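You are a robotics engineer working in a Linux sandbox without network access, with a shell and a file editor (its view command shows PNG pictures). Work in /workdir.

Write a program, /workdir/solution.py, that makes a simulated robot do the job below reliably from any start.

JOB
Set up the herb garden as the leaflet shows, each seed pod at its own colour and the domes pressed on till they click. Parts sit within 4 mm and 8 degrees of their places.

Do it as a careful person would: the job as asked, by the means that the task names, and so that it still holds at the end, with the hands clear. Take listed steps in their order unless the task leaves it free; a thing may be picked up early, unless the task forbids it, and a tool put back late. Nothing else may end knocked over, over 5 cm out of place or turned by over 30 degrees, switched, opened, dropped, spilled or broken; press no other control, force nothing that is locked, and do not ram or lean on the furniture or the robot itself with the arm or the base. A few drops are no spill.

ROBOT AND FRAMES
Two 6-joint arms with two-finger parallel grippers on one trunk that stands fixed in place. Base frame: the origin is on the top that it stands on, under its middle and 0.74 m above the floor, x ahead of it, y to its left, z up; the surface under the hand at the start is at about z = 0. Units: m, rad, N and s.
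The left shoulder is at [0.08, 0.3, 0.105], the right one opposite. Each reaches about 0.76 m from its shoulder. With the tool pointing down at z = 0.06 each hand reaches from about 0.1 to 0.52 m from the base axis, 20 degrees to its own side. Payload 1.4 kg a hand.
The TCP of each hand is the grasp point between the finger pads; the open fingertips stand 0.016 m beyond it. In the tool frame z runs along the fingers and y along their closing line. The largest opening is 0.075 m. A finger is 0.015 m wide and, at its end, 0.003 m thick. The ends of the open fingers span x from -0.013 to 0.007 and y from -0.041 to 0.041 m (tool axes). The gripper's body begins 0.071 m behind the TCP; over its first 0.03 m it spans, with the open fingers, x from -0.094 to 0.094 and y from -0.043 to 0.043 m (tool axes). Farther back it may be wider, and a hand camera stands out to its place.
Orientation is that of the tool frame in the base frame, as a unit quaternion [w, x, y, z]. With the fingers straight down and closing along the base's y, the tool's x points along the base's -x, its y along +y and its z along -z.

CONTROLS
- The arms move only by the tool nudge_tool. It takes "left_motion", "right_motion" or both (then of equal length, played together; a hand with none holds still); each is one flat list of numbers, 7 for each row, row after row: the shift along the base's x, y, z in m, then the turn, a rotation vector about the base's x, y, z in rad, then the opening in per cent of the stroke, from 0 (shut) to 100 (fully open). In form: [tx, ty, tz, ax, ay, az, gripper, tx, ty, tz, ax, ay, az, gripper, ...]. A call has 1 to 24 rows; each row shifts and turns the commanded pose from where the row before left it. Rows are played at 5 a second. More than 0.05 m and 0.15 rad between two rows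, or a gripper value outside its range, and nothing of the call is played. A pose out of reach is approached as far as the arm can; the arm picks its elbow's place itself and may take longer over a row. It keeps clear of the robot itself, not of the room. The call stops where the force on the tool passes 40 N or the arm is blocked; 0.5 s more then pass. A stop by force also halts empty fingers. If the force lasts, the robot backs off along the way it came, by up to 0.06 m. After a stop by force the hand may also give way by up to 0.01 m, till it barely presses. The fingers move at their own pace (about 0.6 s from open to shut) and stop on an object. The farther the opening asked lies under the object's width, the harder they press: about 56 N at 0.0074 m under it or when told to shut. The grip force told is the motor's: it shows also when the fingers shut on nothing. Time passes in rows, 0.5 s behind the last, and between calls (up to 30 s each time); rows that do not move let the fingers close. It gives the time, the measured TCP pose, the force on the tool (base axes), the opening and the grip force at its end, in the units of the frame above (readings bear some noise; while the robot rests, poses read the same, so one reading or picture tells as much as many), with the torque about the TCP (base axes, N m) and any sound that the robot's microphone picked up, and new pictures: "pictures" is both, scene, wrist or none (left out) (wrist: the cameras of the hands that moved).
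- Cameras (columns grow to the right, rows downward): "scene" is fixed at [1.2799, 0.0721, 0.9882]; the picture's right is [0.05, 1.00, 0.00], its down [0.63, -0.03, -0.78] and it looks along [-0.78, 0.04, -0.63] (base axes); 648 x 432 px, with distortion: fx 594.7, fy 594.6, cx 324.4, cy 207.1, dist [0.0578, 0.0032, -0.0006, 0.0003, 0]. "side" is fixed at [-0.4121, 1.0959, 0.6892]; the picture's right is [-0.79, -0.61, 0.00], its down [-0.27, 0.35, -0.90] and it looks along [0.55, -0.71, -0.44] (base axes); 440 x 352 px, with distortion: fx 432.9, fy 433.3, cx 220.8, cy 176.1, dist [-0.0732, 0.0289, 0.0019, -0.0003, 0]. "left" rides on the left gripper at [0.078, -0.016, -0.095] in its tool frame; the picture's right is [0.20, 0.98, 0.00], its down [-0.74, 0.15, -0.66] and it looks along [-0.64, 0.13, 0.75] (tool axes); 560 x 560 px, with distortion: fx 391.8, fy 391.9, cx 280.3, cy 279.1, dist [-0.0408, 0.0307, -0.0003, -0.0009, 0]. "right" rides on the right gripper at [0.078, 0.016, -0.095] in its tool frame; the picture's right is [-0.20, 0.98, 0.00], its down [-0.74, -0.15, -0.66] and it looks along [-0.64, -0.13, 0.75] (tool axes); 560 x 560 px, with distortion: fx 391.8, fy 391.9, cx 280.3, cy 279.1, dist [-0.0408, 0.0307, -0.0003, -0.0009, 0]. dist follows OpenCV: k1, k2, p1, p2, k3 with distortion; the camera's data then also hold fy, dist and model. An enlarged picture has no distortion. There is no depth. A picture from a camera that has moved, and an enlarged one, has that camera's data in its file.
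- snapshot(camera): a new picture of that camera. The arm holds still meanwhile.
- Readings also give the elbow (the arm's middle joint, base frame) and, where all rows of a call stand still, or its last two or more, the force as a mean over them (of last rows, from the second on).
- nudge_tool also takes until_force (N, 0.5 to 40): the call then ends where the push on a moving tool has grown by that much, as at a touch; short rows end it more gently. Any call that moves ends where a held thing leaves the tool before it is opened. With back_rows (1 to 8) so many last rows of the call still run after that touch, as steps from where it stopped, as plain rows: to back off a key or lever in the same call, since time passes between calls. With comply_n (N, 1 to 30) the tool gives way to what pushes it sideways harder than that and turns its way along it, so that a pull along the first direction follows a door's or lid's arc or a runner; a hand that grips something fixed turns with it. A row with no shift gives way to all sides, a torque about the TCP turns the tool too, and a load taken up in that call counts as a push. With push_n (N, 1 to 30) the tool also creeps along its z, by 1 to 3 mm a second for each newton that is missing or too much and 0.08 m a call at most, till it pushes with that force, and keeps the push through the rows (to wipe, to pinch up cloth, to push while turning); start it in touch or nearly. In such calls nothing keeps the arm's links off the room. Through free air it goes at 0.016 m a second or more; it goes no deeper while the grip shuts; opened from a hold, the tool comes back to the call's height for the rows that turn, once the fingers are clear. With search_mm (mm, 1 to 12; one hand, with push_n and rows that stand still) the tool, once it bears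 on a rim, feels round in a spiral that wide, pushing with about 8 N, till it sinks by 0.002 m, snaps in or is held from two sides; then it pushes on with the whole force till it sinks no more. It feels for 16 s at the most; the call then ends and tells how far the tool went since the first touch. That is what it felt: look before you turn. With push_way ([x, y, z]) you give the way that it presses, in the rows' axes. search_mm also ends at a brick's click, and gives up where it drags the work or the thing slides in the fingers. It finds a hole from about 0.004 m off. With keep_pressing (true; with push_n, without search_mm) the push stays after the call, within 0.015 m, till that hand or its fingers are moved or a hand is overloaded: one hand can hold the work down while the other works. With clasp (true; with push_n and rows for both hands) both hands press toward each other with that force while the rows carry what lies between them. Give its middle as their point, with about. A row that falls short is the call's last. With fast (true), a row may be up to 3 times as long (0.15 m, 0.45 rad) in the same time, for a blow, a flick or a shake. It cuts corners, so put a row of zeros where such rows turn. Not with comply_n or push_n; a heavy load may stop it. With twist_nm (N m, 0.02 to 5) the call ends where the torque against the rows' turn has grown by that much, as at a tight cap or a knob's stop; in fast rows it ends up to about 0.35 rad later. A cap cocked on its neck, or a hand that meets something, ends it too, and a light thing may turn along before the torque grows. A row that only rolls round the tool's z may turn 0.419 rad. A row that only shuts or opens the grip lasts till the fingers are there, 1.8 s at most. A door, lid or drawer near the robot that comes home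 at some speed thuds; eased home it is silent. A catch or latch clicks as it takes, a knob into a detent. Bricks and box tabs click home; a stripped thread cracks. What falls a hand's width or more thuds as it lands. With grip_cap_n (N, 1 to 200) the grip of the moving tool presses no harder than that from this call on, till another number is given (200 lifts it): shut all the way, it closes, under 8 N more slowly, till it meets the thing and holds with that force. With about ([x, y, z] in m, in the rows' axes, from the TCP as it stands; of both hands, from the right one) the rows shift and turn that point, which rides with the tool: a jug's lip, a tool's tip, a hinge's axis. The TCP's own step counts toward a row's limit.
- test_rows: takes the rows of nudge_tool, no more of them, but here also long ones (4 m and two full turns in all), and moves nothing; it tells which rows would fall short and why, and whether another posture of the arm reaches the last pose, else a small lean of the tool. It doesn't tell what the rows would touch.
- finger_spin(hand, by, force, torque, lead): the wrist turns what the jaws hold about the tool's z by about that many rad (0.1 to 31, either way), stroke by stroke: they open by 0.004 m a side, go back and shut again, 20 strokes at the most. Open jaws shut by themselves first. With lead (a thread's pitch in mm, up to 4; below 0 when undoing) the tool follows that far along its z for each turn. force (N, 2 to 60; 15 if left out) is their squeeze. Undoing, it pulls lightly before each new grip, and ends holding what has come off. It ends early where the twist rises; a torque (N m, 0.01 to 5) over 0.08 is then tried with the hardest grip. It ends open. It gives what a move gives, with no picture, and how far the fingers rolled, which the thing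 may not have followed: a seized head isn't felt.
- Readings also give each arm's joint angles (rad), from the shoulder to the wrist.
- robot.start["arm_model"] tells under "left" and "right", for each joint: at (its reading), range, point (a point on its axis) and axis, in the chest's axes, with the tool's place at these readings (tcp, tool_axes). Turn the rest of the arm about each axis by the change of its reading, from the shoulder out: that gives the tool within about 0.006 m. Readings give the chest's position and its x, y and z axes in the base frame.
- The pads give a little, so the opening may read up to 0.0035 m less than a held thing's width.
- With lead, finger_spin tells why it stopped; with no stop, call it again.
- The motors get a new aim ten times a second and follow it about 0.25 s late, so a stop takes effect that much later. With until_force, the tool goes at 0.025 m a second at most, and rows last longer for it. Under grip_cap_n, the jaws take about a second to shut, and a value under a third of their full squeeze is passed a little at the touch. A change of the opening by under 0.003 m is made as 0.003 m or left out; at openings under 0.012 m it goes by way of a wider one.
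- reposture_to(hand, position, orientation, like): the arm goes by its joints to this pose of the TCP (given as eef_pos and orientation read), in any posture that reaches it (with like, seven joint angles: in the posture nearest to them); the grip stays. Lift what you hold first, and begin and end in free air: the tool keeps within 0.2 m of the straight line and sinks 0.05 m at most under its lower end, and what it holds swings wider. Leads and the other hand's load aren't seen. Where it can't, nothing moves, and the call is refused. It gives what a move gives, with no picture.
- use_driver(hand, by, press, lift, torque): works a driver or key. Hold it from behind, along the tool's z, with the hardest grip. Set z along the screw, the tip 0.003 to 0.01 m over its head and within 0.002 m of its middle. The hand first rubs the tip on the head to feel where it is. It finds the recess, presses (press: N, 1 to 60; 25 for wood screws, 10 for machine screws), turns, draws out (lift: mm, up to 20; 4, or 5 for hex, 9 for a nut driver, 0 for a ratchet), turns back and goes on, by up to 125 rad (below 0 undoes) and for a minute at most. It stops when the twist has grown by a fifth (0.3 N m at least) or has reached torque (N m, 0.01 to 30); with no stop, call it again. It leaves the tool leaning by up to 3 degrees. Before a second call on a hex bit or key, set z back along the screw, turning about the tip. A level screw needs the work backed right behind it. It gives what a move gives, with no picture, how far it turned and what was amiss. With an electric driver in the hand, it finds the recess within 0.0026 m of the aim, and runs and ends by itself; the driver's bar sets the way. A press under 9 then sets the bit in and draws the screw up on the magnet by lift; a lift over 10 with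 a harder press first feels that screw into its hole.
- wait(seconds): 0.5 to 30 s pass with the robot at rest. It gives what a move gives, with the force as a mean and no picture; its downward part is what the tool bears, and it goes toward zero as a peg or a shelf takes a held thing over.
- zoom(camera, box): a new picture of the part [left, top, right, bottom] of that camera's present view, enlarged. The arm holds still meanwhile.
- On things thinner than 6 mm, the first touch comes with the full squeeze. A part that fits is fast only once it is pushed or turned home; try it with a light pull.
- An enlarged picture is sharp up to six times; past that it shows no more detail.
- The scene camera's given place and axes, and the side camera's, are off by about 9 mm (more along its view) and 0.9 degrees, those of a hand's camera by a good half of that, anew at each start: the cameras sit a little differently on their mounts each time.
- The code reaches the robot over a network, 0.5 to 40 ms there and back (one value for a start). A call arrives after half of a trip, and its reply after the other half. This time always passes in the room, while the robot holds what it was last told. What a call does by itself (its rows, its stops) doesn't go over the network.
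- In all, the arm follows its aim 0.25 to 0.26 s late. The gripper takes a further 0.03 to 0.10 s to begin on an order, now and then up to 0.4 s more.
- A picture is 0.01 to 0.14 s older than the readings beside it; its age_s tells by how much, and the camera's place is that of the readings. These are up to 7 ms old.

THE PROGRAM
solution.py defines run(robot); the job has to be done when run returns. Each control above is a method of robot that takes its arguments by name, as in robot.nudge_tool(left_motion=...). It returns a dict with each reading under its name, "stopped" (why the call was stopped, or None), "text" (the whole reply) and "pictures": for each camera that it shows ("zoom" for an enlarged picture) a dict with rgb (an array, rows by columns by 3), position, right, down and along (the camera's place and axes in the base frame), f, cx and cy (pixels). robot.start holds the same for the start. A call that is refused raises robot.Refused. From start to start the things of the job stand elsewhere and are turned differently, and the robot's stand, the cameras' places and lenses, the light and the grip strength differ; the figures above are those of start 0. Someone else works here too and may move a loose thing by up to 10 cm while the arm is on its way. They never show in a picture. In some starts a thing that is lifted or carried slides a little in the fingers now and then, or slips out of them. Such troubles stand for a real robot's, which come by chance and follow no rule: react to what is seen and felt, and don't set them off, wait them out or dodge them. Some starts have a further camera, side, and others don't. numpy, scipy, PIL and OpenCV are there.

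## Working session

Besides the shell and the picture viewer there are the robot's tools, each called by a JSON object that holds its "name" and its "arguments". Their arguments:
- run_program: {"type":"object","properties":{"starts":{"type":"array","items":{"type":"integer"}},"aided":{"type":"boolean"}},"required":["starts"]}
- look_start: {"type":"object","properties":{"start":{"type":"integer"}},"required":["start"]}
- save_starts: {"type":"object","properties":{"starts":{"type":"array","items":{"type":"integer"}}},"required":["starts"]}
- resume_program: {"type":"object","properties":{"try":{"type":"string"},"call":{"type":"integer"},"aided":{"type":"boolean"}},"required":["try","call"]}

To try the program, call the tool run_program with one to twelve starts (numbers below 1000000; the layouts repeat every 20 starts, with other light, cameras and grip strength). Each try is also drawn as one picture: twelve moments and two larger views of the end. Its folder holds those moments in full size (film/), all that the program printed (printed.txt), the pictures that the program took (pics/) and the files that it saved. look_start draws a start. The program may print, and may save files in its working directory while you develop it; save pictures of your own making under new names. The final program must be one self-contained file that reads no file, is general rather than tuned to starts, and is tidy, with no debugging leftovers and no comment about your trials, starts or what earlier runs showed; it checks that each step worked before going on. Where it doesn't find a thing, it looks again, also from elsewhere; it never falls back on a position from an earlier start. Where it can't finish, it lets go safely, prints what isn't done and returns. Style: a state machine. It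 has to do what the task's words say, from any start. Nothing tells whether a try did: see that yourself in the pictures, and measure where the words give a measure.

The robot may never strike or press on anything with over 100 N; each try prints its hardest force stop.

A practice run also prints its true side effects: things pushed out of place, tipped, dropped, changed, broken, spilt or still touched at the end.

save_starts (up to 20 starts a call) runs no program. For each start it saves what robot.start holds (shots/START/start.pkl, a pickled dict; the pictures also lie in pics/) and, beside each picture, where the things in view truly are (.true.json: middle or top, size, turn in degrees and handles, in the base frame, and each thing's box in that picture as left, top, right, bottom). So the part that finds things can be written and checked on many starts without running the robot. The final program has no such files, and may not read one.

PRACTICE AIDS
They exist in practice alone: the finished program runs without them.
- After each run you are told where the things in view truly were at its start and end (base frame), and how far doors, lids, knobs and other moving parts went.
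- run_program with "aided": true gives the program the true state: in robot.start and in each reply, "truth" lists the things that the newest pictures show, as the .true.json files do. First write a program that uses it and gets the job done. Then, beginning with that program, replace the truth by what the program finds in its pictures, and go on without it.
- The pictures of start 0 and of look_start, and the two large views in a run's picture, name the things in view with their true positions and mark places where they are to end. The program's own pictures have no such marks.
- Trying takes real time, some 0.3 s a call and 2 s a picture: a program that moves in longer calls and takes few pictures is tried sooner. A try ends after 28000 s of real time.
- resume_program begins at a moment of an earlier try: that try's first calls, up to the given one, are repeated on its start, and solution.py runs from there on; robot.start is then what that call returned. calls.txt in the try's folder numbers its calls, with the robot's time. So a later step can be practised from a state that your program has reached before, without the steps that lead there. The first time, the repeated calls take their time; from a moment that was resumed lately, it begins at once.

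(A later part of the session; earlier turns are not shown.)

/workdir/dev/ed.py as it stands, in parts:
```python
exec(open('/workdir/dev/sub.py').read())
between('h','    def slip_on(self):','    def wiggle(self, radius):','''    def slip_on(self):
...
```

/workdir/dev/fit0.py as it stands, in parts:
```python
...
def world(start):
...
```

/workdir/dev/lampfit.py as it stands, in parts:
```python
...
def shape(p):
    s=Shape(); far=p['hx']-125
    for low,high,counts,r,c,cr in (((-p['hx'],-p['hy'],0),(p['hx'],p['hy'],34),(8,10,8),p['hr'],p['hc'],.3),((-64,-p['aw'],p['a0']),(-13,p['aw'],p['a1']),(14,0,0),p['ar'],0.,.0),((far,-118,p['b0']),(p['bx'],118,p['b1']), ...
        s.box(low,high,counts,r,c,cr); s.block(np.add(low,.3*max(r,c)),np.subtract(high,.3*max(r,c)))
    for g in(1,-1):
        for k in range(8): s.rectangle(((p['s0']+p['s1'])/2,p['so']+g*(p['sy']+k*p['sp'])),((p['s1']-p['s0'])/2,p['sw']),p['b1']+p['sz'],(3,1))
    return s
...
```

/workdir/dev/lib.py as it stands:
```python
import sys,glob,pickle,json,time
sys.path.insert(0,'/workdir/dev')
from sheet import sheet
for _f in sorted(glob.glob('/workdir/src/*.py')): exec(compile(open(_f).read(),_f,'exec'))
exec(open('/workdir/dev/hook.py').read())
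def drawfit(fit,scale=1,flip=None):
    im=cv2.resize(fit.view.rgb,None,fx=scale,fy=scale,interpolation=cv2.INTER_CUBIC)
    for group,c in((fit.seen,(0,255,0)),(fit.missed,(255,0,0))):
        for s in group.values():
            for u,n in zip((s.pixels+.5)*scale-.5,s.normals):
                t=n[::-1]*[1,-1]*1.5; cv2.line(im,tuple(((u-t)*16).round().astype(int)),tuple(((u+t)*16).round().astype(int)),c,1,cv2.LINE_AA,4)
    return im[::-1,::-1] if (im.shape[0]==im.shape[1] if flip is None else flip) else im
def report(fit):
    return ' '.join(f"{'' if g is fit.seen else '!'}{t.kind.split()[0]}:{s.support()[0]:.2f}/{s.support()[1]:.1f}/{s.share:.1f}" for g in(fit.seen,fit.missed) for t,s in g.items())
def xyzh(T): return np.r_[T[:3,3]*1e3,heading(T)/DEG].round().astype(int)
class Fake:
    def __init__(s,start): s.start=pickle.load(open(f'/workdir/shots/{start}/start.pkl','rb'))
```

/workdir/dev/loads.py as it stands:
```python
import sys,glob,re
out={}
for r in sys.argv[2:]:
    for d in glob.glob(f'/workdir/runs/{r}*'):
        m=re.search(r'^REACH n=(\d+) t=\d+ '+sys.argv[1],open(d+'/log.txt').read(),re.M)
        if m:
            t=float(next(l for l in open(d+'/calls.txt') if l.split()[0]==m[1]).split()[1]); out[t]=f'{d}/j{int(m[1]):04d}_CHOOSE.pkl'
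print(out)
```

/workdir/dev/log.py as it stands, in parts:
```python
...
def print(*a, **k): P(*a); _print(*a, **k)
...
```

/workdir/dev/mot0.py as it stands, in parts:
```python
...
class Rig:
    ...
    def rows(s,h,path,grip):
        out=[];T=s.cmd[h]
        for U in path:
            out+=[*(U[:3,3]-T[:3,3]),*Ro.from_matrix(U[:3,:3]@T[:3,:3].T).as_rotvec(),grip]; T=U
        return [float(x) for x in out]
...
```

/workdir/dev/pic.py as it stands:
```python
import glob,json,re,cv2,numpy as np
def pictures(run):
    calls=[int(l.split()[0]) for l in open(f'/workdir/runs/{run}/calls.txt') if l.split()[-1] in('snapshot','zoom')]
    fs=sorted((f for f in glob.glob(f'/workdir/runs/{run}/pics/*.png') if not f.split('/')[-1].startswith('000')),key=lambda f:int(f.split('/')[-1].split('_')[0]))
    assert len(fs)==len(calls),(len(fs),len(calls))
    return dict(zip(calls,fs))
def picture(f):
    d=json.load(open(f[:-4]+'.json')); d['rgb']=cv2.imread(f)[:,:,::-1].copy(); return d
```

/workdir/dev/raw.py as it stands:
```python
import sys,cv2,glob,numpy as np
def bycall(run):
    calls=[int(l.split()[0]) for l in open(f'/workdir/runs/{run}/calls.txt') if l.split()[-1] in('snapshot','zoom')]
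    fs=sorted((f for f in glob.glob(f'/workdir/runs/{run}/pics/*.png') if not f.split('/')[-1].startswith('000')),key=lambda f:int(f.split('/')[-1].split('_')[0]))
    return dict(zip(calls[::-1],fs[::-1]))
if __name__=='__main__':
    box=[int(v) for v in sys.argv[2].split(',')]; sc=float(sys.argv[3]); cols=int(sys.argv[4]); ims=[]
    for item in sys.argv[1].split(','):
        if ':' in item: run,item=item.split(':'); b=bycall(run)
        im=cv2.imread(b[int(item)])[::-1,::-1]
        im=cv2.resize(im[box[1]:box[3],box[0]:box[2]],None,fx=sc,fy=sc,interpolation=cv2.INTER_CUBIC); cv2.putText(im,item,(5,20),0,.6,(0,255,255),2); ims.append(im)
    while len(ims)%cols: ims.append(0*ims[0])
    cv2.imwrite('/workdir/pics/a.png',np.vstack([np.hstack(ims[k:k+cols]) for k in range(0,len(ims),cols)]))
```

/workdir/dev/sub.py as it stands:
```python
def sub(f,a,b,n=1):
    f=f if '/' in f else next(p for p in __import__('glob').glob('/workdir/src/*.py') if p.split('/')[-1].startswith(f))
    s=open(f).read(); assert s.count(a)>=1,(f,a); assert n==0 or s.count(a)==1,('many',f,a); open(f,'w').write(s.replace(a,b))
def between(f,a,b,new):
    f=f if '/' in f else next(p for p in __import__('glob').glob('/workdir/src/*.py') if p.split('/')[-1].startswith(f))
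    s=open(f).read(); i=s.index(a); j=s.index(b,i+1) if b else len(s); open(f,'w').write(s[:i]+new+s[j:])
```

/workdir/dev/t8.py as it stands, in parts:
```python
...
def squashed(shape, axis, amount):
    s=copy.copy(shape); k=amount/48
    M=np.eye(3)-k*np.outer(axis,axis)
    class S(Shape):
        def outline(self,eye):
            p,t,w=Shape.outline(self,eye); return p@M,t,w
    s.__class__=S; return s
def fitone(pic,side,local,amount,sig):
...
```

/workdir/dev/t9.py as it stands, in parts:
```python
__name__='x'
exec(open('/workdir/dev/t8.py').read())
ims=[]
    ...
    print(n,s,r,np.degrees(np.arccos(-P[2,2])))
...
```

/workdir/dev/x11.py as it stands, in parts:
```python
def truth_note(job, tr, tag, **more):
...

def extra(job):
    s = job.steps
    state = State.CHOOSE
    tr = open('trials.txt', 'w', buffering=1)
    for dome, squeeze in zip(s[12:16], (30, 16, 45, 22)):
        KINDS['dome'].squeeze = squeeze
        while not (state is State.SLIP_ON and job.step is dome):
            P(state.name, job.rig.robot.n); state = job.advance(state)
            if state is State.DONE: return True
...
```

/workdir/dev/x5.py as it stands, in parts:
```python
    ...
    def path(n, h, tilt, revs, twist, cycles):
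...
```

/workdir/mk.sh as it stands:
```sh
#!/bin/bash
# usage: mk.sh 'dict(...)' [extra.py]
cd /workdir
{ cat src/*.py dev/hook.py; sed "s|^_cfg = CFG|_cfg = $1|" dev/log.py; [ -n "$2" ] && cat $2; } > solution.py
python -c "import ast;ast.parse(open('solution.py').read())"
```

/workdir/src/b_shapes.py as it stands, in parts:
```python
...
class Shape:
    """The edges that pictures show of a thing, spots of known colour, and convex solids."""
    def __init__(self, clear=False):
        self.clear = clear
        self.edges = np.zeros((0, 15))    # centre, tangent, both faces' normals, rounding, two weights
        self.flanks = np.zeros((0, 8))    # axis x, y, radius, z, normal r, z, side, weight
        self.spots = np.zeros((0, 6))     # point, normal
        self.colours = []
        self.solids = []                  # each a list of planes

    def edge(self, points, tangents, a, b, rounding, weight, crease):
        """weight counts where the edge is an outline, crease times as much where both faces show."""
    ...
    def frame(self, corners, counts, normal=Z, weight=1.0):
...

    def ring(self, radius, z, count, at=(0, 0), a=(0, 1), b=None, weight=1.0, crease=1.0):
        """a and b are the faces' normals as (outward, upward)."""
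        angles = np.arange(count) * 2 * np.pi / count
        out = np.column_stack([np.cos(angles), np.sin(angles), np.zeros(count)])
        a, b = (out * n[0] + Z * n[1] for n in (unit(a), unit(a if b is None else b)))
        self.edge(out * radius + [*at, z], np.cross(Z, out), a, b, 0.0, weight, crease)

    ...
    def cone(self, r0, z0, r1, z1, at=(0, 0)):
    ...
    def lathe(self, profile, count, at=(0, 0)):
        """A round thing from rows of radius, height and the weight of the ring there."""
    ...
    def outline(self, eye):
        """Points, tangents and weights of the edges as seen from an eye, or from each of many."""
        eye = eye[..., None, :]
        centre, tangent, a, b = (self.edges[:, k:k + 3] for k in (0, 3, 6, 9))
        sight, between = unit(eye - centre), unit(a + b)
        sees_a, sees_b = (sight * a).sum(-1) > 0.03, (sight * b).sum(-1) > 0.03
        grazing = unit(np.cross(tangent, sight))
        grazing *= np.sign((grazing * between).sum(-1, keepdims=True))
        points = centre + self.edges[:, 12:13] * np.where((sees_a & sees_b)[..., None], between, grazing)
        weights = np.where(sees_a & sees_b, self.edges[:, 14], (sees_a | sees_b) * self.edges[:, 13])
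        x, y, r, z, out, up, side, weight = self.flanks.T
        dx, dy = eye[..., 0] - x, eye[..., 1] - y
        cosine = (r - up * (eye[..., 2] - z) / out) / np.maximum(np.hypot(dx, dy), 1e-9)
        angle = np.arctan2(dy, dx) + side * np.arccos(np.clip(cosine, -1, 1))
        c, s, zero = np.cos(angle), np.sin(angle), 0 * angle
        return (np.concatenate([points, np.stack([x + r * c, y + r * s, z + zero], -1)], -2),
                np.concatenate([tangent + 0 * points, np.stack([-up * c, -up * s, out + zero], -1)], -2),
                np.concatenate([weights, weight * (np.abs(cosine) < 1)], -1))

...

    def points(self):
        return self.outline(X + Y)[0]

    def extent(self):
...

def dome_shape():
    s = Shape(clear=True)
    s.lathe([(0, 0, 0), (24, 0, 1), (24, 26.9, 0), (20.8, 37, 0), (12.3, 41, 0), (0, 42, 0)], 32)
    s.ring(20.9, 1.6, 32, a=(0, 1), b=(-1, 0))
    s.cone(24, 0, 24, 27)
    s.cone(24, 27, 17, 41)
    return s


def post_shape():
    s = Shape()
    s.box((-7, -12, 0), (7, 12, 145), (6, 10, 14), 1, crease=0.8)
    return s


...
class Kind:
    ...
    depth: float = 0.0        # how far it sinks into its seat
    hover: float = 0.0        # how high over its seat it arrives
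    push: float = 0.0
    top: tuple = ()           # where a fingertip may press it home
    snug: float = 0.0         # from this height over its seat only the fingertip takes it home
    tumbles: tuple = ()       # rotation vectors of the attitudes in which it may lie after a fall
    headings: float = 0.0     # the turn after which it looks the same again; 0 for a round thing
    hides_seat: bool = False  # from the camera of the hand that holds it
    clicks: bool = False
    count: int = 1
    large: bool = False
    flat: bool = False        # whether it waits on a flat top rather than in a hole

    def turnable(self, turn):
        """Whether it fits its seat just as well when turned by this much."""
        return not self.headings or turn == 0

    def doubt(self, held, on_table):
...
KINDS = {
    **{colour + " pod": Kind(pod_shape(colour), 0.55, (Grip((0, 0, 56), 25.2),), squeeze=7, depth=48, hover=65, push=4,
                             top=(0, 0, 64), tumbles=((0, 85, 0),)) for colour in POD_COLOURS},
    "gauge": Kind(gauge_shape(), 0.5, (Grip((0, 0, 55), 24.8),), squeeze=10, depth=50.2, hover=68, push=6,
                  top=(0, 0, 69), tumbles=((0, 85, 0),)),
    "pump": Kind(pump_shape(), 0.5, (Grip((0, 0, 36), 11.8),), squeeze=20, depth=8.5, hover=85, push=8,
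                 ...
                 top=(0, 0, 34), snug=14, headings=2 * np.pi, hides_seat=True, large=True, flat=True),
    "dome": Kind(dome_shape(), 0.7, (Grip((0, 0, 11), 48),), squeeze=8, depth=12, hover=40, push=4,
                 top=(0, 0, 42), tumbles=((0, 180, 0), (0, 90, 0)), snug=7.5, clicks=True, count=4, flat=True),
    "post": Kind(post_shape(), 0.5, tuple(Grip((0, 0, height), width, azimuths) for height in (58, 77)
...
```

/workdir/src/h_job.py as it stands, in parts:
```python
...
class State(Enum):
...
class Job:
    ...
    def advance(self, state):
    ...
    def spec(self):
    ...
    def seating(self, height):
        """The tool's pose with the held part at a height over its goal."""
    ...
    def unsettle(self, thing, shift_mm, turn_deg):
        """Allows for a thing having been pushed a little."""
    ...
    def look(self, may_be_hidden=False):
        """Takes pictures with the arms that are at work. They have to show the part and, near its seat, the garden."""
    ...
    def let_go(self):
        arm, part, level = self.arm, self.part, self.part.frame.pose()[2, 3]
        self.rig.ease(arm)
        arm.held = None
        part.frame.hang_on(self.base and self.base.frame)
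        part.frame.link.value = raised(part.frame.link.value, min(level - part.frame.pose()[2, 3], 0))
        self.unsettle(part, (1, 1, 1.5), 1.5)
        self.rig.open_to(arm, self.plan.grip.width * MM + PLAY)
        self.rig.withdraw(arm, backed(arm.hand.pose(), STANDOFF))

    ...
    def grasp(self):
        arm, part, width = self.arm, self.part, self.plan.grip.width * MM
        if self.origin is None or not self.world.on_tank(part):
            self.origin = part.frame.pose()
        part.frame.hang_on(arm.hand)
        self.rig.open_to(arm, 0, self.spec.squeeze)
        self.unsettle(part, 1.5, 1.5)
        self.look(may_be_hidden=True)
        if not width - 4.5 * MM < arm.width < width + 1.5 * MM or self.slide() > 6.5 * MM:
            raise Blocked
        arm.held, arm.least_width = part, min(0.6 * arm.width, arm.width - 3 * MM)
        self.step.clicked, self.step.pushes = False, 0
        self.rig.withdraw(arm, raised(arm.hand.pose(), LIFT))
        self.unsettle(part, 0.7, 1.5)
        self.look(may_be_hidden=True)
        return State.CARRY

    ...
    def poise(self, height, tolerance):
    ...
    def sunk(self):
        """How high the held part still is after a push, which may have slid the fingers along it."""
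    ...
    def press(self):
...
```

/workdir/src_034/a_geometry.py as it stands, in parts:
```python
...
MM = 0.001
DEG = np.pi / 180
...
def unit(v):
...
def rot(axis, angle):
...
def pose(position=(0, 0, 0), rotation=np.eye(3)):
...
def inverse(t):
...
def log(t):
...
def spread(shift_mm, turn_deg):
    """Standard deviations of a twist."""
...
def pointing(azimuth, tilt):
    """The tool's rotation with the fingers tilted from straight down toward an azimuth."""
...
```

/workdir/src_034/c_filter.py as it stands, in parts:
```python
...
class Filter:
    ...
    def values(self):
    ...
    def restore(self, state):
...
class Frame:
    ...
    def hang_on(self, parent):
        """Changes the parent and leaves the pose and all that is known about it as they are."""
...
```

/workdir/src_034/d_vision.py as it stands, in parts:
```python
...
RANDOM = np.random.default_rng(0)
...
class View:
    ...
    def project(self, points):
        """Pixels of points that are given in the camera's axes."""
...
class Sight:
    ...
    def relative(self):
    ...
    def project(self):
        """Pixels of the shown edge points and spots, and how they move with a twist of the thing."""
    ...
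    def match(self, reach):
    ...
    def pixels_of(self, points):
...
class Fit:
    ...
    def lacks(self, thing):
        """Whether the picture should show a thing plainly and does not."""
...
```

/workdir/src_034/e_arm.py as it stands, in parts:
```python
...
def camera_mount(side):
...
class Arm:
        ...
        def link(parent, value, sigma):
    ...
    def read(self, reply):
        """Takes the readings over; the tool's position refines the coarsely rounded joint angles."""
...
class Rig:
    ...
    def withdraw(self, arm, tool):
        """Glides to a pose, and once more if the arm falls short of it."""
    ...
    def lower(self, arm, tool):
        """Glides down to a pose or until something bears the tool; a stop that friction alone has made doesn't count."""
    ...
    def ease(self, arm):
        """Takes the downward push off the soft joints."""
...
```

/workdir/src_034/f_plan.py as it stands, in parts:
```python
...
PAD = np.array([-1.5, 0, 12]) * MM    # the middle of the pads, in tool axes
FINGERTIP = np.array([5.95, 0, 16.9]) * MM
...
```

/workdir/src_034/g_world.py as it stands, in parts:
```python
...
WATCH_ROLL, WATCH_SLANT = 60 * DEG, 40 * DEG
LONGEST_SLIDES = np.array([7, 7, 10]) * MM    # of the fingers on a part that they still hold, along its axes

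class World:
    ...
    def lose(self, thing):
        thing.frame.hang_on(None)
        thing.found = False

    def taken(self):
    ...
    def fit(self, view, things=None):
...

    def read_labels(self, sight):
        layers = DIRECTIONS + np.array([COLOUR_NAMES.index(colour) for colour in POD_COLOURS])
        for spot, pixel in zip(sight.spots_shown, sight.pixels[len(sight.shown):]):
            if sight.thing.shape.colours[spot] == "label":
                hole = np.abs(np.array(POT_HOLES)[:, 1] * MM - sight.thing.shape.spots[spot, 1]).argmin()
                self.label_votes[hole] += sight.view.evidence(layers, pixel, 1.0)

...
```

View /workdir/pics/a.png

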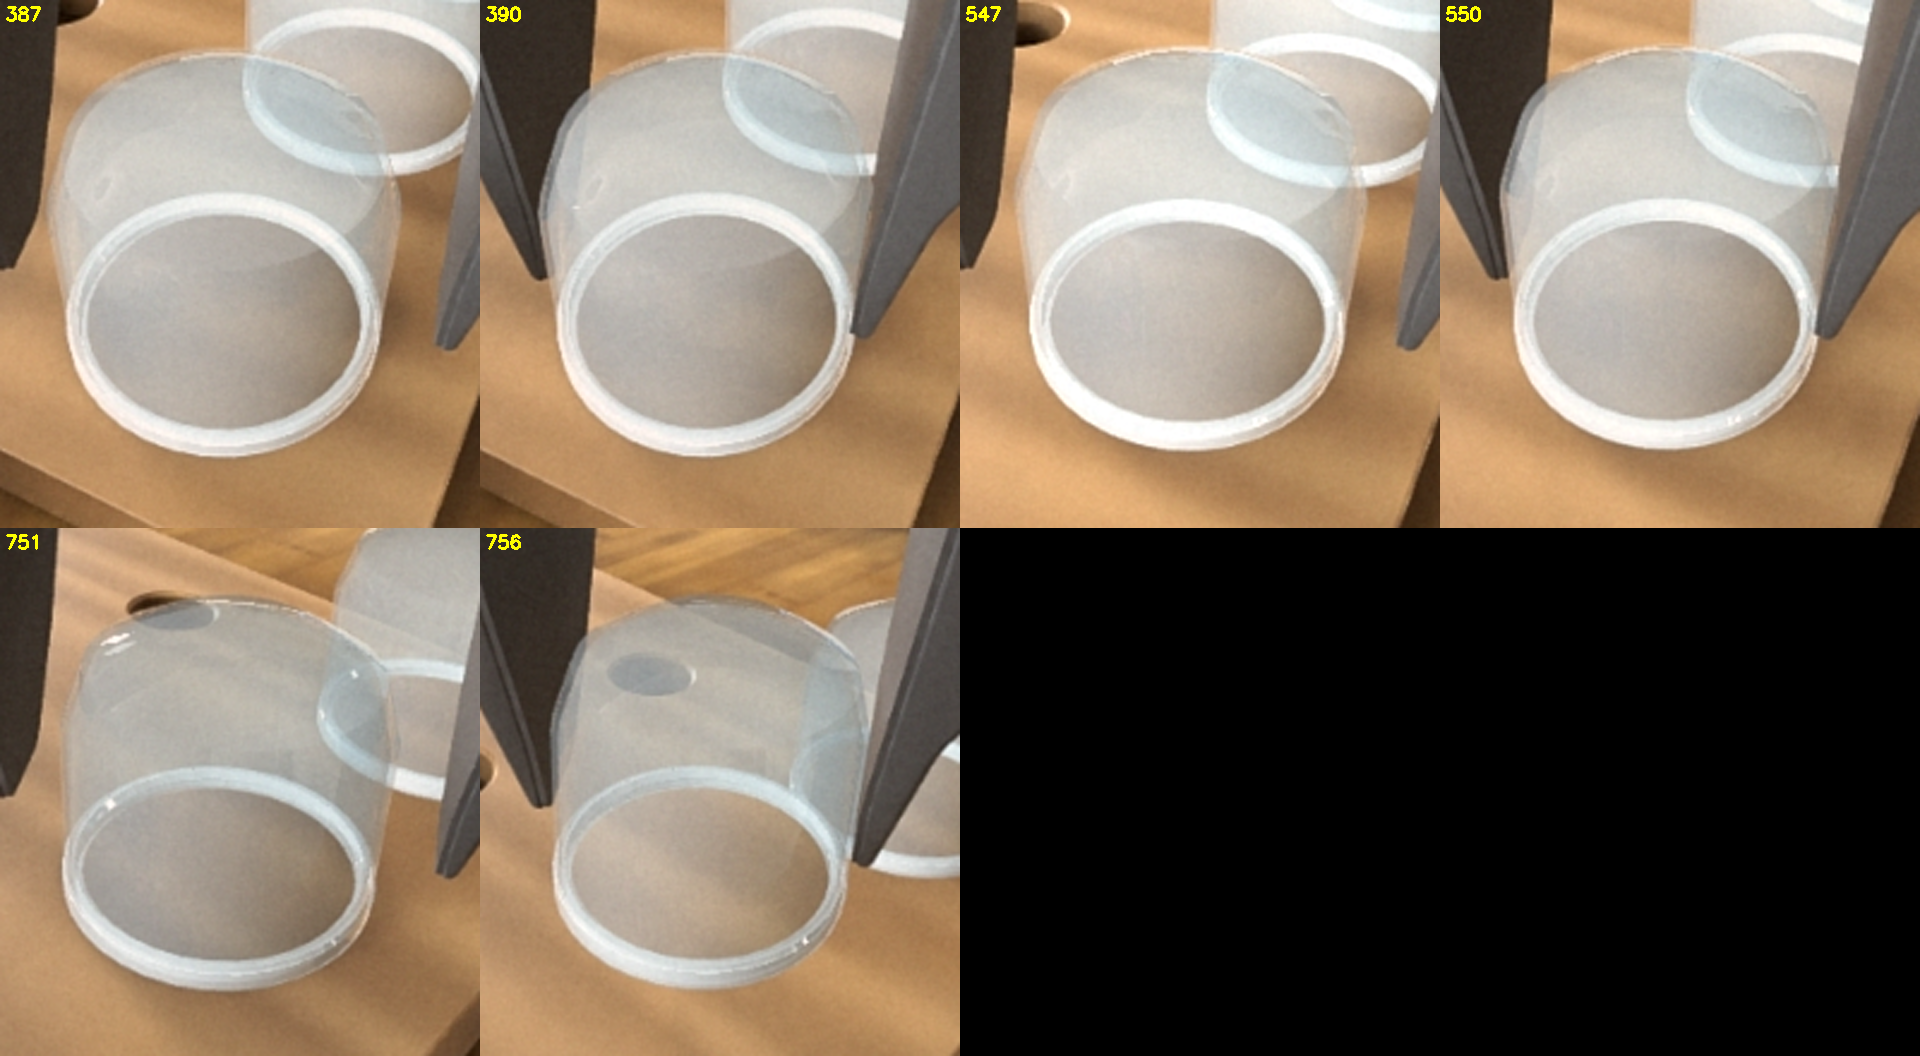

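```bash
cd /workdir && sed -i "1d" dev/t9.py && sed -i "1s|.*|exec(open('/workdir/dev/t8.py').read().split('if __name__')[0])|" dev/t9.py && sed -i "s/400,25/400,0/; s/541,35/541,15/; s/507,35/507,15/; s/515,30/515,15/" dev/t9.py && python dev/t9.py
```

```text
400 0.9562265448073662 0.30874650617732236 1.499170950372148
541 0.7919825436930684 0.5771915762488056 15.455984224311507
507 0.7826586106740435 0.6297018947844623 15.583348825632527
515 0.8159752775342138 0.5688794576308691 20.978897680939372
```

View /workdir/pics/a.png

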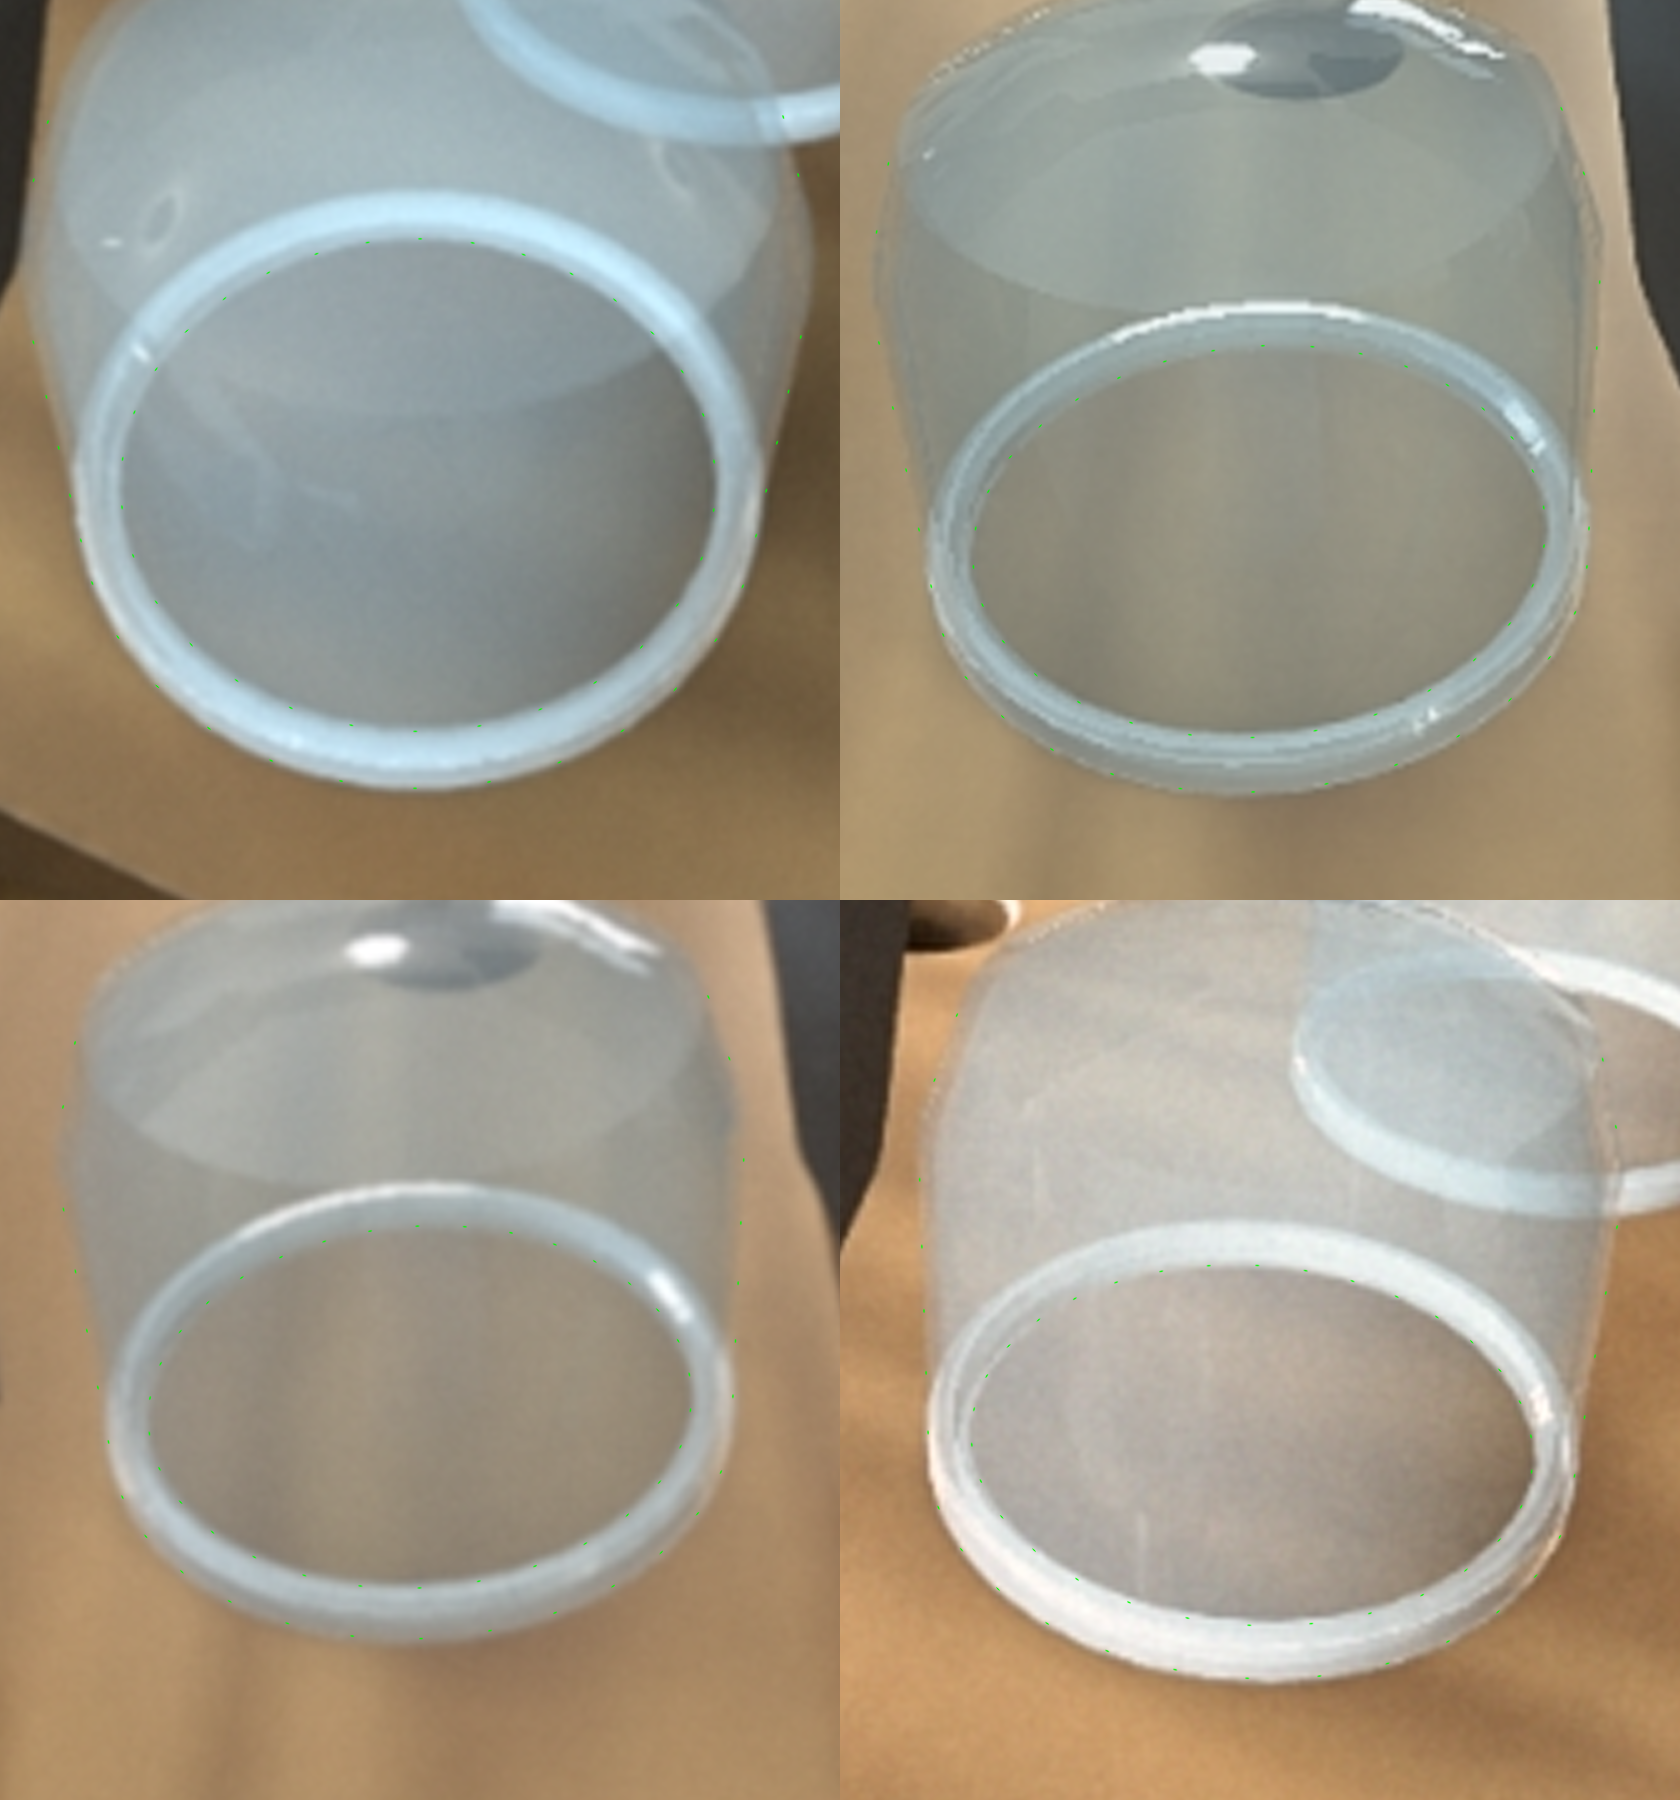

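```bash
cd /workdir && cat > dev/t10.py <<'E'
exec(open('/workdir/dev/t8.py').read().split('if __name__')[0])
names='rin hin0 hin1 hout rwall zsh r2 z2 r3 z3 ztop'.split()
def make(p):
    rin,hin0,hin1,hout,rwall,zsh,r2,z2,r3,z3,ztop=p
    s=Shape(clear=True)
    s.lathe([(0,3,0),(rwall,3,0),(rwall,zsh,0),(r2,z2,0),(r3,z3,0),(0,ztop,0)],32)
    for r,z,a,b in((24,0,(0,-1),(1,0)),(24,hout,(0,1),(1,0)),(rin,hin0,(0,-1),(-1,0)),(rin,hin1,(0,1),(-1,0))): s.ring(r,z,36,a=a,b=b,crease=0)
    s.ring(r2,z2,24,a=(z2-zsh,rwall-r2),b=(z3-z2,r2-r3),crease=0); s.ring(r3,z3,16,a=(z3-z2,r2-r3),b=(ztop-z3,r3),crease=0)
    return s
data=[]
for d in sorted(glob.glob('/workdir/runs/03[45]_*')):
    run=os.path.basename(d); files=bycall(run); L=open(d+'/log.txt').read().split('\n'); st=None
    for l in L:
        if l.startswith('plan'): m=re.match(r'plan (\w+).*tilt (\d+).*\(0, 0, (\d+)\) from \[(.*)\]',l); plan=m and (float(m[2])*DEG,float(m[3]),float(m[4].split()[2]))
        if re.match('[A-Z]',l): st='REACH' in l and 'dome' in l
        m=re.match(r'@(\d+) dome:(\d+)/(\d+) hand \[(.*)\]',l)
        if m and st and plan[2]<25 and int(m[2])>70:
            h=np.array(m[4].split(']')[0].split(),float); tilt,z=plan[:2]
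            tool=pose(np.array([0,0,z])*MM+Z*((FINGERTIP-PAD)@(np.sin(tilt),0,np.cos(tilt))),pointing(0,tilt))@pose(-PAD)
            p=picture(files[int(m[1])]); p['w']=.062
            data.append([p,1 if 'left' in files[int(m[1])] else -1,pose(h[:3]*MM,Rotation.from_rotvec(h[3:]*DEG).as_matrix())@inverse(tool)])
data=data[::2][:0]+data[::3][:45]; print(len(data))
old=[fitone(d[0],d[1],d[2],0,spread(3,(3,3,0))) for d in data]
print('old rms',np.mean([o[2] for o in old]),'support',np.mean([o[1] for o in old]))
p=np.array([21.7,0,3,3,23.8,26.9,20.8,37,12.3,41,42.])
for it in range(6):
    KINDS['dome'].shape=make(p); H=np.eye(len(p))*.5; g=np.zeros(len(p)); R=[]; S=[]; D=[]
    for d,o in zip(data,old):
        P,s,r,f=fitone(d[0],d[1],d[2],0,spread(3,(3,3,0)))
        if P is None: continue
        d[2]=P; R.append(r); S.append(s); sg=list(f.seen.values())[0]; sg.project(); sg.match(2.5); n=len(sg.shown); px=sg.pixels[:n].copy(); nor=sg.normals.copy(); J=[]
        c=camera_mount(d[1])[:3,3]; D.append((np.linalg.norm(P[:3,3]-c)-np.linalg.norm(o[0][:3,3]-c))*1e3)
        eye=inverse(sg.relative())[:3,3]; base=make(p)
        for k in range(len(p)):
            sh=make(p+.01*np.eye(len(p))[k])
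            if len(sh.flanks)!=len(base.flanks): J.append(np.zeros(n)); continue
            J.append(((sg.pixels_of(sh.outline(eye)[0][sg.shown])-px)*nor).sum(1)/.01)
        J=np.array(J).T; W=sg.weights*sg.clarity/(1+(sg.offsets/.7)**2); A=sg.rows[:,:5]
        Q=lambda B: B-A@np.linalg.solve((A.T*W)@A,(A.T*W)@B)
        Jq=Q(J); H+=(Jq.T*W)@Jq; g+=(Jq.T*W)@Q(sg.offsets)
    print('rms %.3f sup %.3f dd %.2f+-%.2f'%(np.mean(R),np.mean(S),np.mean(D),np.std(D)),dict(zip(names,p.round(2).tolist())),flush=True)
    p=p+np.linalg.solve(H,g)
print(np.sqrt(np.diag(np.linalg.inv(H))).round(2).tolist())
E
time python dev/t10.py
```

```text
39
old rms 0.46134389831463823 support 0.8678013035402271
rms 0.569 sup 0.811 dd 1.19+-0.93 {'rin': 21.7, 'hin0': 0.0, 'hin1': 3.0, 'hout': 3.0, 'rwall': 23.8, 'zsh': 26.9, 'r2': 20.8, 'z2': 37.0, 'r3': 12.3, 'z3': 41.0, 'ztop': 42.0}
rms 0.396 sup 0.896 dd -0.30+-1.10 {'rin': 21.19, 'hin0': 0.3, 'hin1': 2.61, 'hout': 2.55, 'rwall': 23.63, 'zsh': 27.29, 'r2': 20.78, 'z2': 36.17, 'r3': 11.8, 'z3': 40.81, 'ztop': 42.0}
rms 0.380 sup 0.901 dd -0.65+-1.10 {'rin': 21.08, 'hin0': 0.39, 'hin1': 2.47, 'hout': 2.5, 'rwall': 23.61, 'zsh': 27.35, 'r2': 20.83, 'z2': 35.9, 'r3': 11.29, 'z3': 40.98, 'ztop': 42.0}
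rms 0.378 sup 0.902 dd -0.77+-1.09 {'rin': 21.05, 'hin0': 0.4, 'hin1': 2.42, 'hout': 2.48, 'rwall': 23.61, 'zsh': 27.38, 'r2': 20.85, 'z2': 35.81, 'r3': 11.16, 'z3': 41.04, 'ztop': 42.0}
rms 0.378 sup 0.902 dd -0.80+-1.09 {'rin': 21.05, 'hin0': 0.4, 'hin1': 2.41, 'hout': 2.47, 'rwall': 23.61, 'zsh': 27.37, 'r2': 20.86, 'z2': 35.77, 'r3': 11.14, 'z3': 41.07, 'ztop': 42.0}
rms 0.377 sup 0.903 dd -0.79+-1.09 {'rin': 21.04, 'hin0': 0.42, 'hin1': 2.4, 'hout': 2.49, 'rwall': 23.61, 'zsh': 27.37, 'r2': 20.86, 'z2': 35.77, 'r3': 11.18, 'z3': 41.07, 'ztop': 42.0}
[0.04, 0.23, 0.09, 0.24, 0.05, 0.29, 0.08, 0.19, 0.78, 0.43, 1.41]
real	0m34.943s
user	1m2.002s
sys	0m1.953s
```

```bash
cd /workdir && python - <<'E'
exec(open('/workdir/dev/sub.py').read())
sub('b','''    def ring(self, radius, z, count, at=(0, 0), a=(0, 1), b=None, weight=1.0, crease=1.0):''','''    def ring(self, radius, z, count, at=(0, 0), a=(0, 1), b=None, weight=1.0, crease=1.0, rounding=0.0):''')
sub('b','''np.cross(Z, out), a, b, 0.0, weight, crease)''','''np.cross(Z, out), a, b, rounding, weight, crease)''')
s=open('dev/t10.py').read()
s=s.replace("names='rin hin0 hin1 hout rwall","names='rin ri ro hh rwall").replace("rin,hin0,hin1,hout,rwall","rin,ri,ro,hh,rwall")
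s=s.replace("((24,0,(0,-1),(1,0)),(24,hout,(0,1),(1,0)),(rin,hin0,(0,-1),(-1,0)),(rin,hin1,(0,1),(-1,0))): s.ring(r,z,36,a=a,b=b,crease=0)","((24,0,(0,-1),(1,0)),(24,hh,(0,1),(1,0)),(rin,0,(0,-1),(-1,0)),(rin,hh,(0,1),(-1,0))): s.ring(r,z,36,a=a,b=b,crease=0,rounding=ro if r==24 else ri)")
s=s.replace("p=np.array([21.7,0,3,3,23.8,26.9,20.8,37,12.3,41,42.])","p=np.array([21.0,.7,.7,2.9,23.6,27.4,20.85,35.8,11.2,41.07,42.])")
open('dev/t10.py','w').write(s)
E
python dev/t10.py
```

```text
39
old rms 0.46134389831463823 support 0.8678013035402271
rms 0.398 sup 0.895 dd -1.08+-1.00 {'rin': 21.0, 'ri': 0.7, 'ro': 0.7, 'hh': 2.9, 'rwall': 23.6, 'zsh': 27.4, 'r2': 20.85, 'z2': 35.8, 'r3': 11.2, 'z3': 41.07, 'ztop': 42.0}
rms 0.382 sup 0.901 dd -1.18+-1.08 {'rin': 20.9, 'ri': 0.95, 'ro': 0.66, 'hh': 3.02, 'rwall': 23.55, 'zsh': 27.47, 'r2': 20.8, 'z2': 35.84, 'r3': 11.15, 'z3': 41.11, 'ztop': 42.0}
rms 0.380 sup 0.901 dd -1.21+-1.08 {'rin': 20.88, 'ri': 0.99, 'ro': 0.64, 'hh': 3.04, 'rwall': 23.54, 'zsh': 27.46, 'r2': 20.8, 'z2': 35.84, 'r3': 11.22, 'z3': 41.1, 'ztop': 42.0}
rms 0.381 sup 0.901 dd -1.21+-1.08 {'rin': 20.88, 'ri': 1.0, 'ro': 0.63, 'hh': 3.04, 'rwall': 23.53, 'zsh': 27.46, 'r2': 20.8, 'z2': 35.83, 'r3': 11.3, 'z3': 41.07, 'ztop': 42.0}
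rms 0.381 sup 0.901 dd -1.20+-1.08 {'rin': 20.88, 'ri': 1.01, 'ro': 0.63, 'hh': 3.04, 'rwall': 23.53, 'zsh': 27.48, 'r2': 20.79, 'z2': 35.84, 'r3': 11.34, 'z3': 41.05, 'ztop': 42.0}
rms 0.381 sup 0.901 dd -1.20+-1.08 {'rin': 20.88, 'ri': 1.0, 'ro': 0.62, 'hh': 3.04, 'rwall': 23.53, 'zsh': 27.46, 'r2': 20.8, 'z2': 35.83, 'r3': 11.38, 'z3': 41.03, 'ztop': 42.0}
[0.05, 0.3, 0.28, 0.28, 0.05, 0.29, 0.08, 0.16, 0.79, 0.42, 1.41]
```

```bash
cd /workdir && cp -r src src_035 && python - <<'E'
exec(open('/workdir/dev/sub.py').read())
between('b','def dome_shape():','def post_shape():','''def dome_shape():
    s = Shape(clear=True)
    s.lathe([(0, 3, 0), (23.55, 3, 0), (23.55, 27.5, 0), (20.8, 35.8, 0), (11.4, 41, 0), (0, 42, 0)], 32)
    s.ring(20.8, 35.8, 24, a=(8.3, 2.75), b=(5.2, 9.4), crease=0)
    for (radius, out), (z, up) in itertools.product(((24, 1), (20.9, -1)), ((0, -1), (3, 1))):
        s.ring(radius, z, 32, a=(0, up), b=(out, 0), crease=0, rounding=0.8)
    s.cone(24, 0, 24, 27)
    s.cone(24, 27, 17, 41)
    return s


''')
sub('b','''        self.solids = []                  # each a list of planes
''','''        self.solids = []                  # each a list of planes
        self.strain = np.eye(3)           # of the outline, under a grip
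''')
sub('b','''np.stack([x + r * c, y + r * s, z + zero], -1)], -2),''','''np.stack([x + r * c, y + r * s, z + zero], -1)], -2) @ self.strain,''')
sub('b','''    def points(self):
        return self.outline(X + Y)[0]
''','''    def squashed(self, axis, share):
        """The same shape, narrower by a share along a level axis."""
        result = copy.copy(self)
        result.strain = np.eye(3) - share * np.outer(axis, axis)
        return result

    def points(self):
        return self.outline(X + Y)[0]
''')
sub('b','''    clicks: bool = False
''','''    gives: bool = False       # whether the grip squashes it
    clicks: bool = False
''')
sub('b','''48),), squeeze=8, depth=12''','''48),), squeeze=22, depth=12''')
sub('b','''snug=7.5, clicks=True,''','''snug=7.5, gives=True, clicks=True,''')
sub('g','''    def read_labels(self, sight):''','''    def measure_squash(self, arm, thing, width, level):
        """Finds how far the grip has squashed a thing that still stands at a level; narrower, it would seem farther off."""
        view, before, whole = self.rig.view(arm), self.belief.state(), KINDS[thing.kind].shape
        axis, options = unit(thing.frame.link.value[1, :3] * [1, 1, 0]), []
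        for share in np.arange(0, MOST_SQUASH / width, 0.004):
            thing.shape = whole.squashed(axis, share)
            support = self.fit(view, [thing]).support(thing)
            options.append((abs(thing.frame.pose()[2, 3] - level) / (10 * MM) - support, share))
            self.belief.restore(before)
        thing.shape = whole.squashed(axis, min(options)[1])

    def read_labels(self, sight):''')
sub('g','''LONGEST_SLIDES =''','''MOST_SQUASH = 3.5 * MM
LONGEST_SLIDES =''')
sub('g','''        thing.frame.hang_on(None)
        thing.found = False
''','''        thing.frame.hang_on(None)
        thing.shape, thing.found = KINDS[thing.kind].shape, False
''')
sub('h','''        arm.held = None
        part.frame.hang_on(self.base and self.base.frame)''','''        arm.held, part.shape = None, self.spec.shape
        part.frame.hang_on(self.base and self.base.frame)''')
sub('h','''        arm, part, width = self.arm, self.part, self.plan.grip.width * MM
        if self.origin''','''        arm, part, width, level = self.arm, self.part, self.plan.grip.width * MM, self.part.frame.pose()[2, 3]
        if self.origin''')
sub('h','''        self.unsettle(part, 1.5, 1.5)
        self.look(may_be_hidden=True)
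        if not width - 4.5 * MM''','''        self.unsettle(part, 1.5, 1.5)
        if self.spec.gives:
            self.world.measure_squash(arm, part, width, level)
        self.look(may_be_hidden=True)
        if not width - 5.5 * MM''')
s=open('dev/x11.py').read()
s=s[:s.index('def extra')]+'''_ms = World.measure_squash
def _m2(self, arm, thing, width, level):
    F = self.fit; rows = []
    def f(view, things):
        r = F(view, things); rows.append('%.0f:%.1f' % (r.support(thing) * 100, (thing.frame.pose()[2, 3] - level) * 1e3)); return r
    self.fit = f; _ms(self, arm, thing, width, level); del self.fit
    P('SQUASH %.2f' % ((3 - np.trace(thing.shape.strain)) * 48), *rows)
World.measure_squash = _m2


def extra(job):
    s = job.steps
    state = State.CHOOSE
    tr = open('trials.txt', 'w', buffering=1)
    for dome in s[12:16]:
        while not (state is State.SLIP_ON and job.step is dome):
            P(state.name, job.rig.robot.n); state = job.advance(state)
            if state is State.DONE: return True
        arm, rig, part, goal = job.arm, job.rig, job.part, job.goal
        try:
            for k in range(5):
                seek = k > 2
                job.goal = goal @ pose(rot(Z, RANDOM.uniform(0, 7)) @ X * 1.5 * MM * seek)
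                if k: job.poise(17 * MM, 0.9 * MM)
                if job.look(True).lacks(job.base): P('POT GONE?')
                truth_note(job, tr, 'poised', k=k, sq=round((3 - np.trace(part.shape.strain)) * 48, 1)); c = rig.clicks
                rig.lower(arm, job.seating(3 * MM)); job.goal = goal; h = job.sunk()
                truth_note(job, tr, 'lowered', k=k)
                if rig.clicks > c: dome.clicked = True; break
                if h > 7.5 * MM and seek:
                    rig.press(arm, 4, search_mm=3); h = job.sunk()
                    truth_note(job, tr, 'seek', k=k)
                    if rig.clicks > c: dome.clicked = True; break
                rig.ease(arm); rig.withdraw(arm, job.seating(20 * MM)); job.unsettle(part, 0.5, 1)
            state = State.RELEASE if dome.clicked else State.ALIGN
        except Trouble as t:
            P('BENCH TROUBLE', repr(t)); job.trouble = t; state = State.RECOVER
        while dome.part is None:
            P(state.name, job.rig.robot.n); state = job.advance(State.FINISH if job.step.setbacks > 3 else state)
            if state is State.DONE: return True
    job.advance(State.FINISH)
    return True
'''
open('dev/x11.py','w').write(s)
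E
cat > dev/t7.py <<'E'
import json,glob,sys,numpy as np
E=[]
for f in sorted(sum((glob.glob(f'/workdir/runs/{r}_*/trials.txt') for r in sys.argv[1:]),[])):
    print(f.split('/')[-2],end='')
    for l in open(f):
        d=json.loads(l)
        if d['tag']=='poised' and d['k']==0: print(f"\n  sq{d.get('sq')} w{d['w']*1e3:.1f} g{d['g']:.0f}:",end='')
        v=np.array(d['view'][:2]); v/=np.linalg.norm(v); u=np.array([-v[1],v[0]]); r=np.array(d['rim'])
        t=''
        if d['td'] and d['tp']:
            o=(np.array(d['td']['centre'])-d['tp']['centre'])*1e3; t=f"({o[2]-38.3:.0f} {d['td']['tilt']}°)"; e=np.array(d['est'])-o
            if d['tag']=='poised': E.append([e[:2]@v,e[:2]@u,e[2]])
        if d['tag']=='poised': print(f" |{r[:2]@v:+.1f},{r[:2]@u:+.1f}",end='')
        else: print(f" {d['tag'][0].upper()} {r[:2]@v:+.1f},{r[:2]@u:+.1f} h{r[2]:.1f}{t} F{d['F'][2]:.0f}",end='')
    print()
print('est-true (along, across, z)',len(E),np.mean(E,0).round(2),np.std(E,0).round(2))
E
L=$(python dev/loads.py dome 035 034); ./mk.sh "dict(draw=1,load=$L)" dev/x11.py
```

```text
(no output)
```

{"name": "resume_program", "arguments": {"try": "035_start147", "call": 381, "aided": true}}

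```text
start 147: the program ran to its end; ended at 1750 s after 664 calls; force stops 0; side effects: none; picture: runs/038_start147/film.png
truly, at the start (base frame, m): herb garden tank middle [0.349, 0.16, 0.053], turned -90.0 degrees; water pump middle [0.463, -0.06, 0.043], turned -90.0 degrees; growing deck middle [0.325, 0.407, 0.03], turned 2.0 degrees; water gauge middle [0.463, -0.15, 0.039], turned -90.0 degrees; net pot middle [0.385, -0.042, 0.033], turned -90.0 degrees; basil seed pod middle [0.309, -0.166, 0.036], turned -90.0 degrees; net pot middle [0.385, -0.104, 0.033], turned -90.0 degrees; thyme seed pod middle [0.309, -0.042, 0.036], turned -90.0 degrees; net pot middle [0.385, -0.166, 0.033], turned -90.0 degrees; dill seed pod middle [0.309, -0.228, 0.036], turned -90.0 degrees; net pot middle [0.385, -0.228, 0.033], turned -90.0 degrees; chive seed pod middle [0.309, -0.104, 0.036], turned -90.0 degrees; lamp post middle [0.463, -0.228, 0.077], turned -90.0 degrees; grow lamp middle [0.32, 0.541, 0.033], turned -178.0 degrees; pod dome middle [0.235, -0.042, 0.037], turned -90.0 degrees; pod dome middle [0.235, -0.104, 0.037], turned -90.0 degrees
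truly, at the end (base frame, m): herb garden tank middle [0.349, 0.16, 0.053], turned -90.0 degrees; growing deck middle [0.335, 0.159, 0.08], turned -90.0 degrees; water gauge middle [0.367, 0.074, 0.057], turned -74.0 degrees; net pot middle [0.319, 0.255, 0.059], turned -89.0 degrees; basil seed pod middle [0.318, 0.255, 0.066], turned -45.0 degrees; net pot middle [0.318, 0.192, 0.059], turned -78.0 degrees; thyme seed pod middle [0.317, 0.191, 0.066], turned -49.0 degrees; net pot middle [0.319, 0.127, 0.059], turned -45.0 degrees; dill seed pod middle [0.319, 0.127, 0.066], turned -32.0 degrees; net pot middle [0.318, 0.062, 0.059], turned -58.0 degrees; chive seed pod middle [0.319, 0.062, 0.066], turned -109.0 degrees; lamp post middle [0.463, -0.228, 0.077], turned -90.0 degrees; grow lamp middle [0.32, 0.542, 0.033], turned -178.0 degrees; pod dome middle [0.319, 0.255, 0.097], turned -33.0 degrees; pod dome middle [0.318, 0.192, 0.097], turned -74.0 degrees; pod dome middle [0.319, 0.127, 0.097], turned -62.0 degrees
Not done: dome, post, lamp
```

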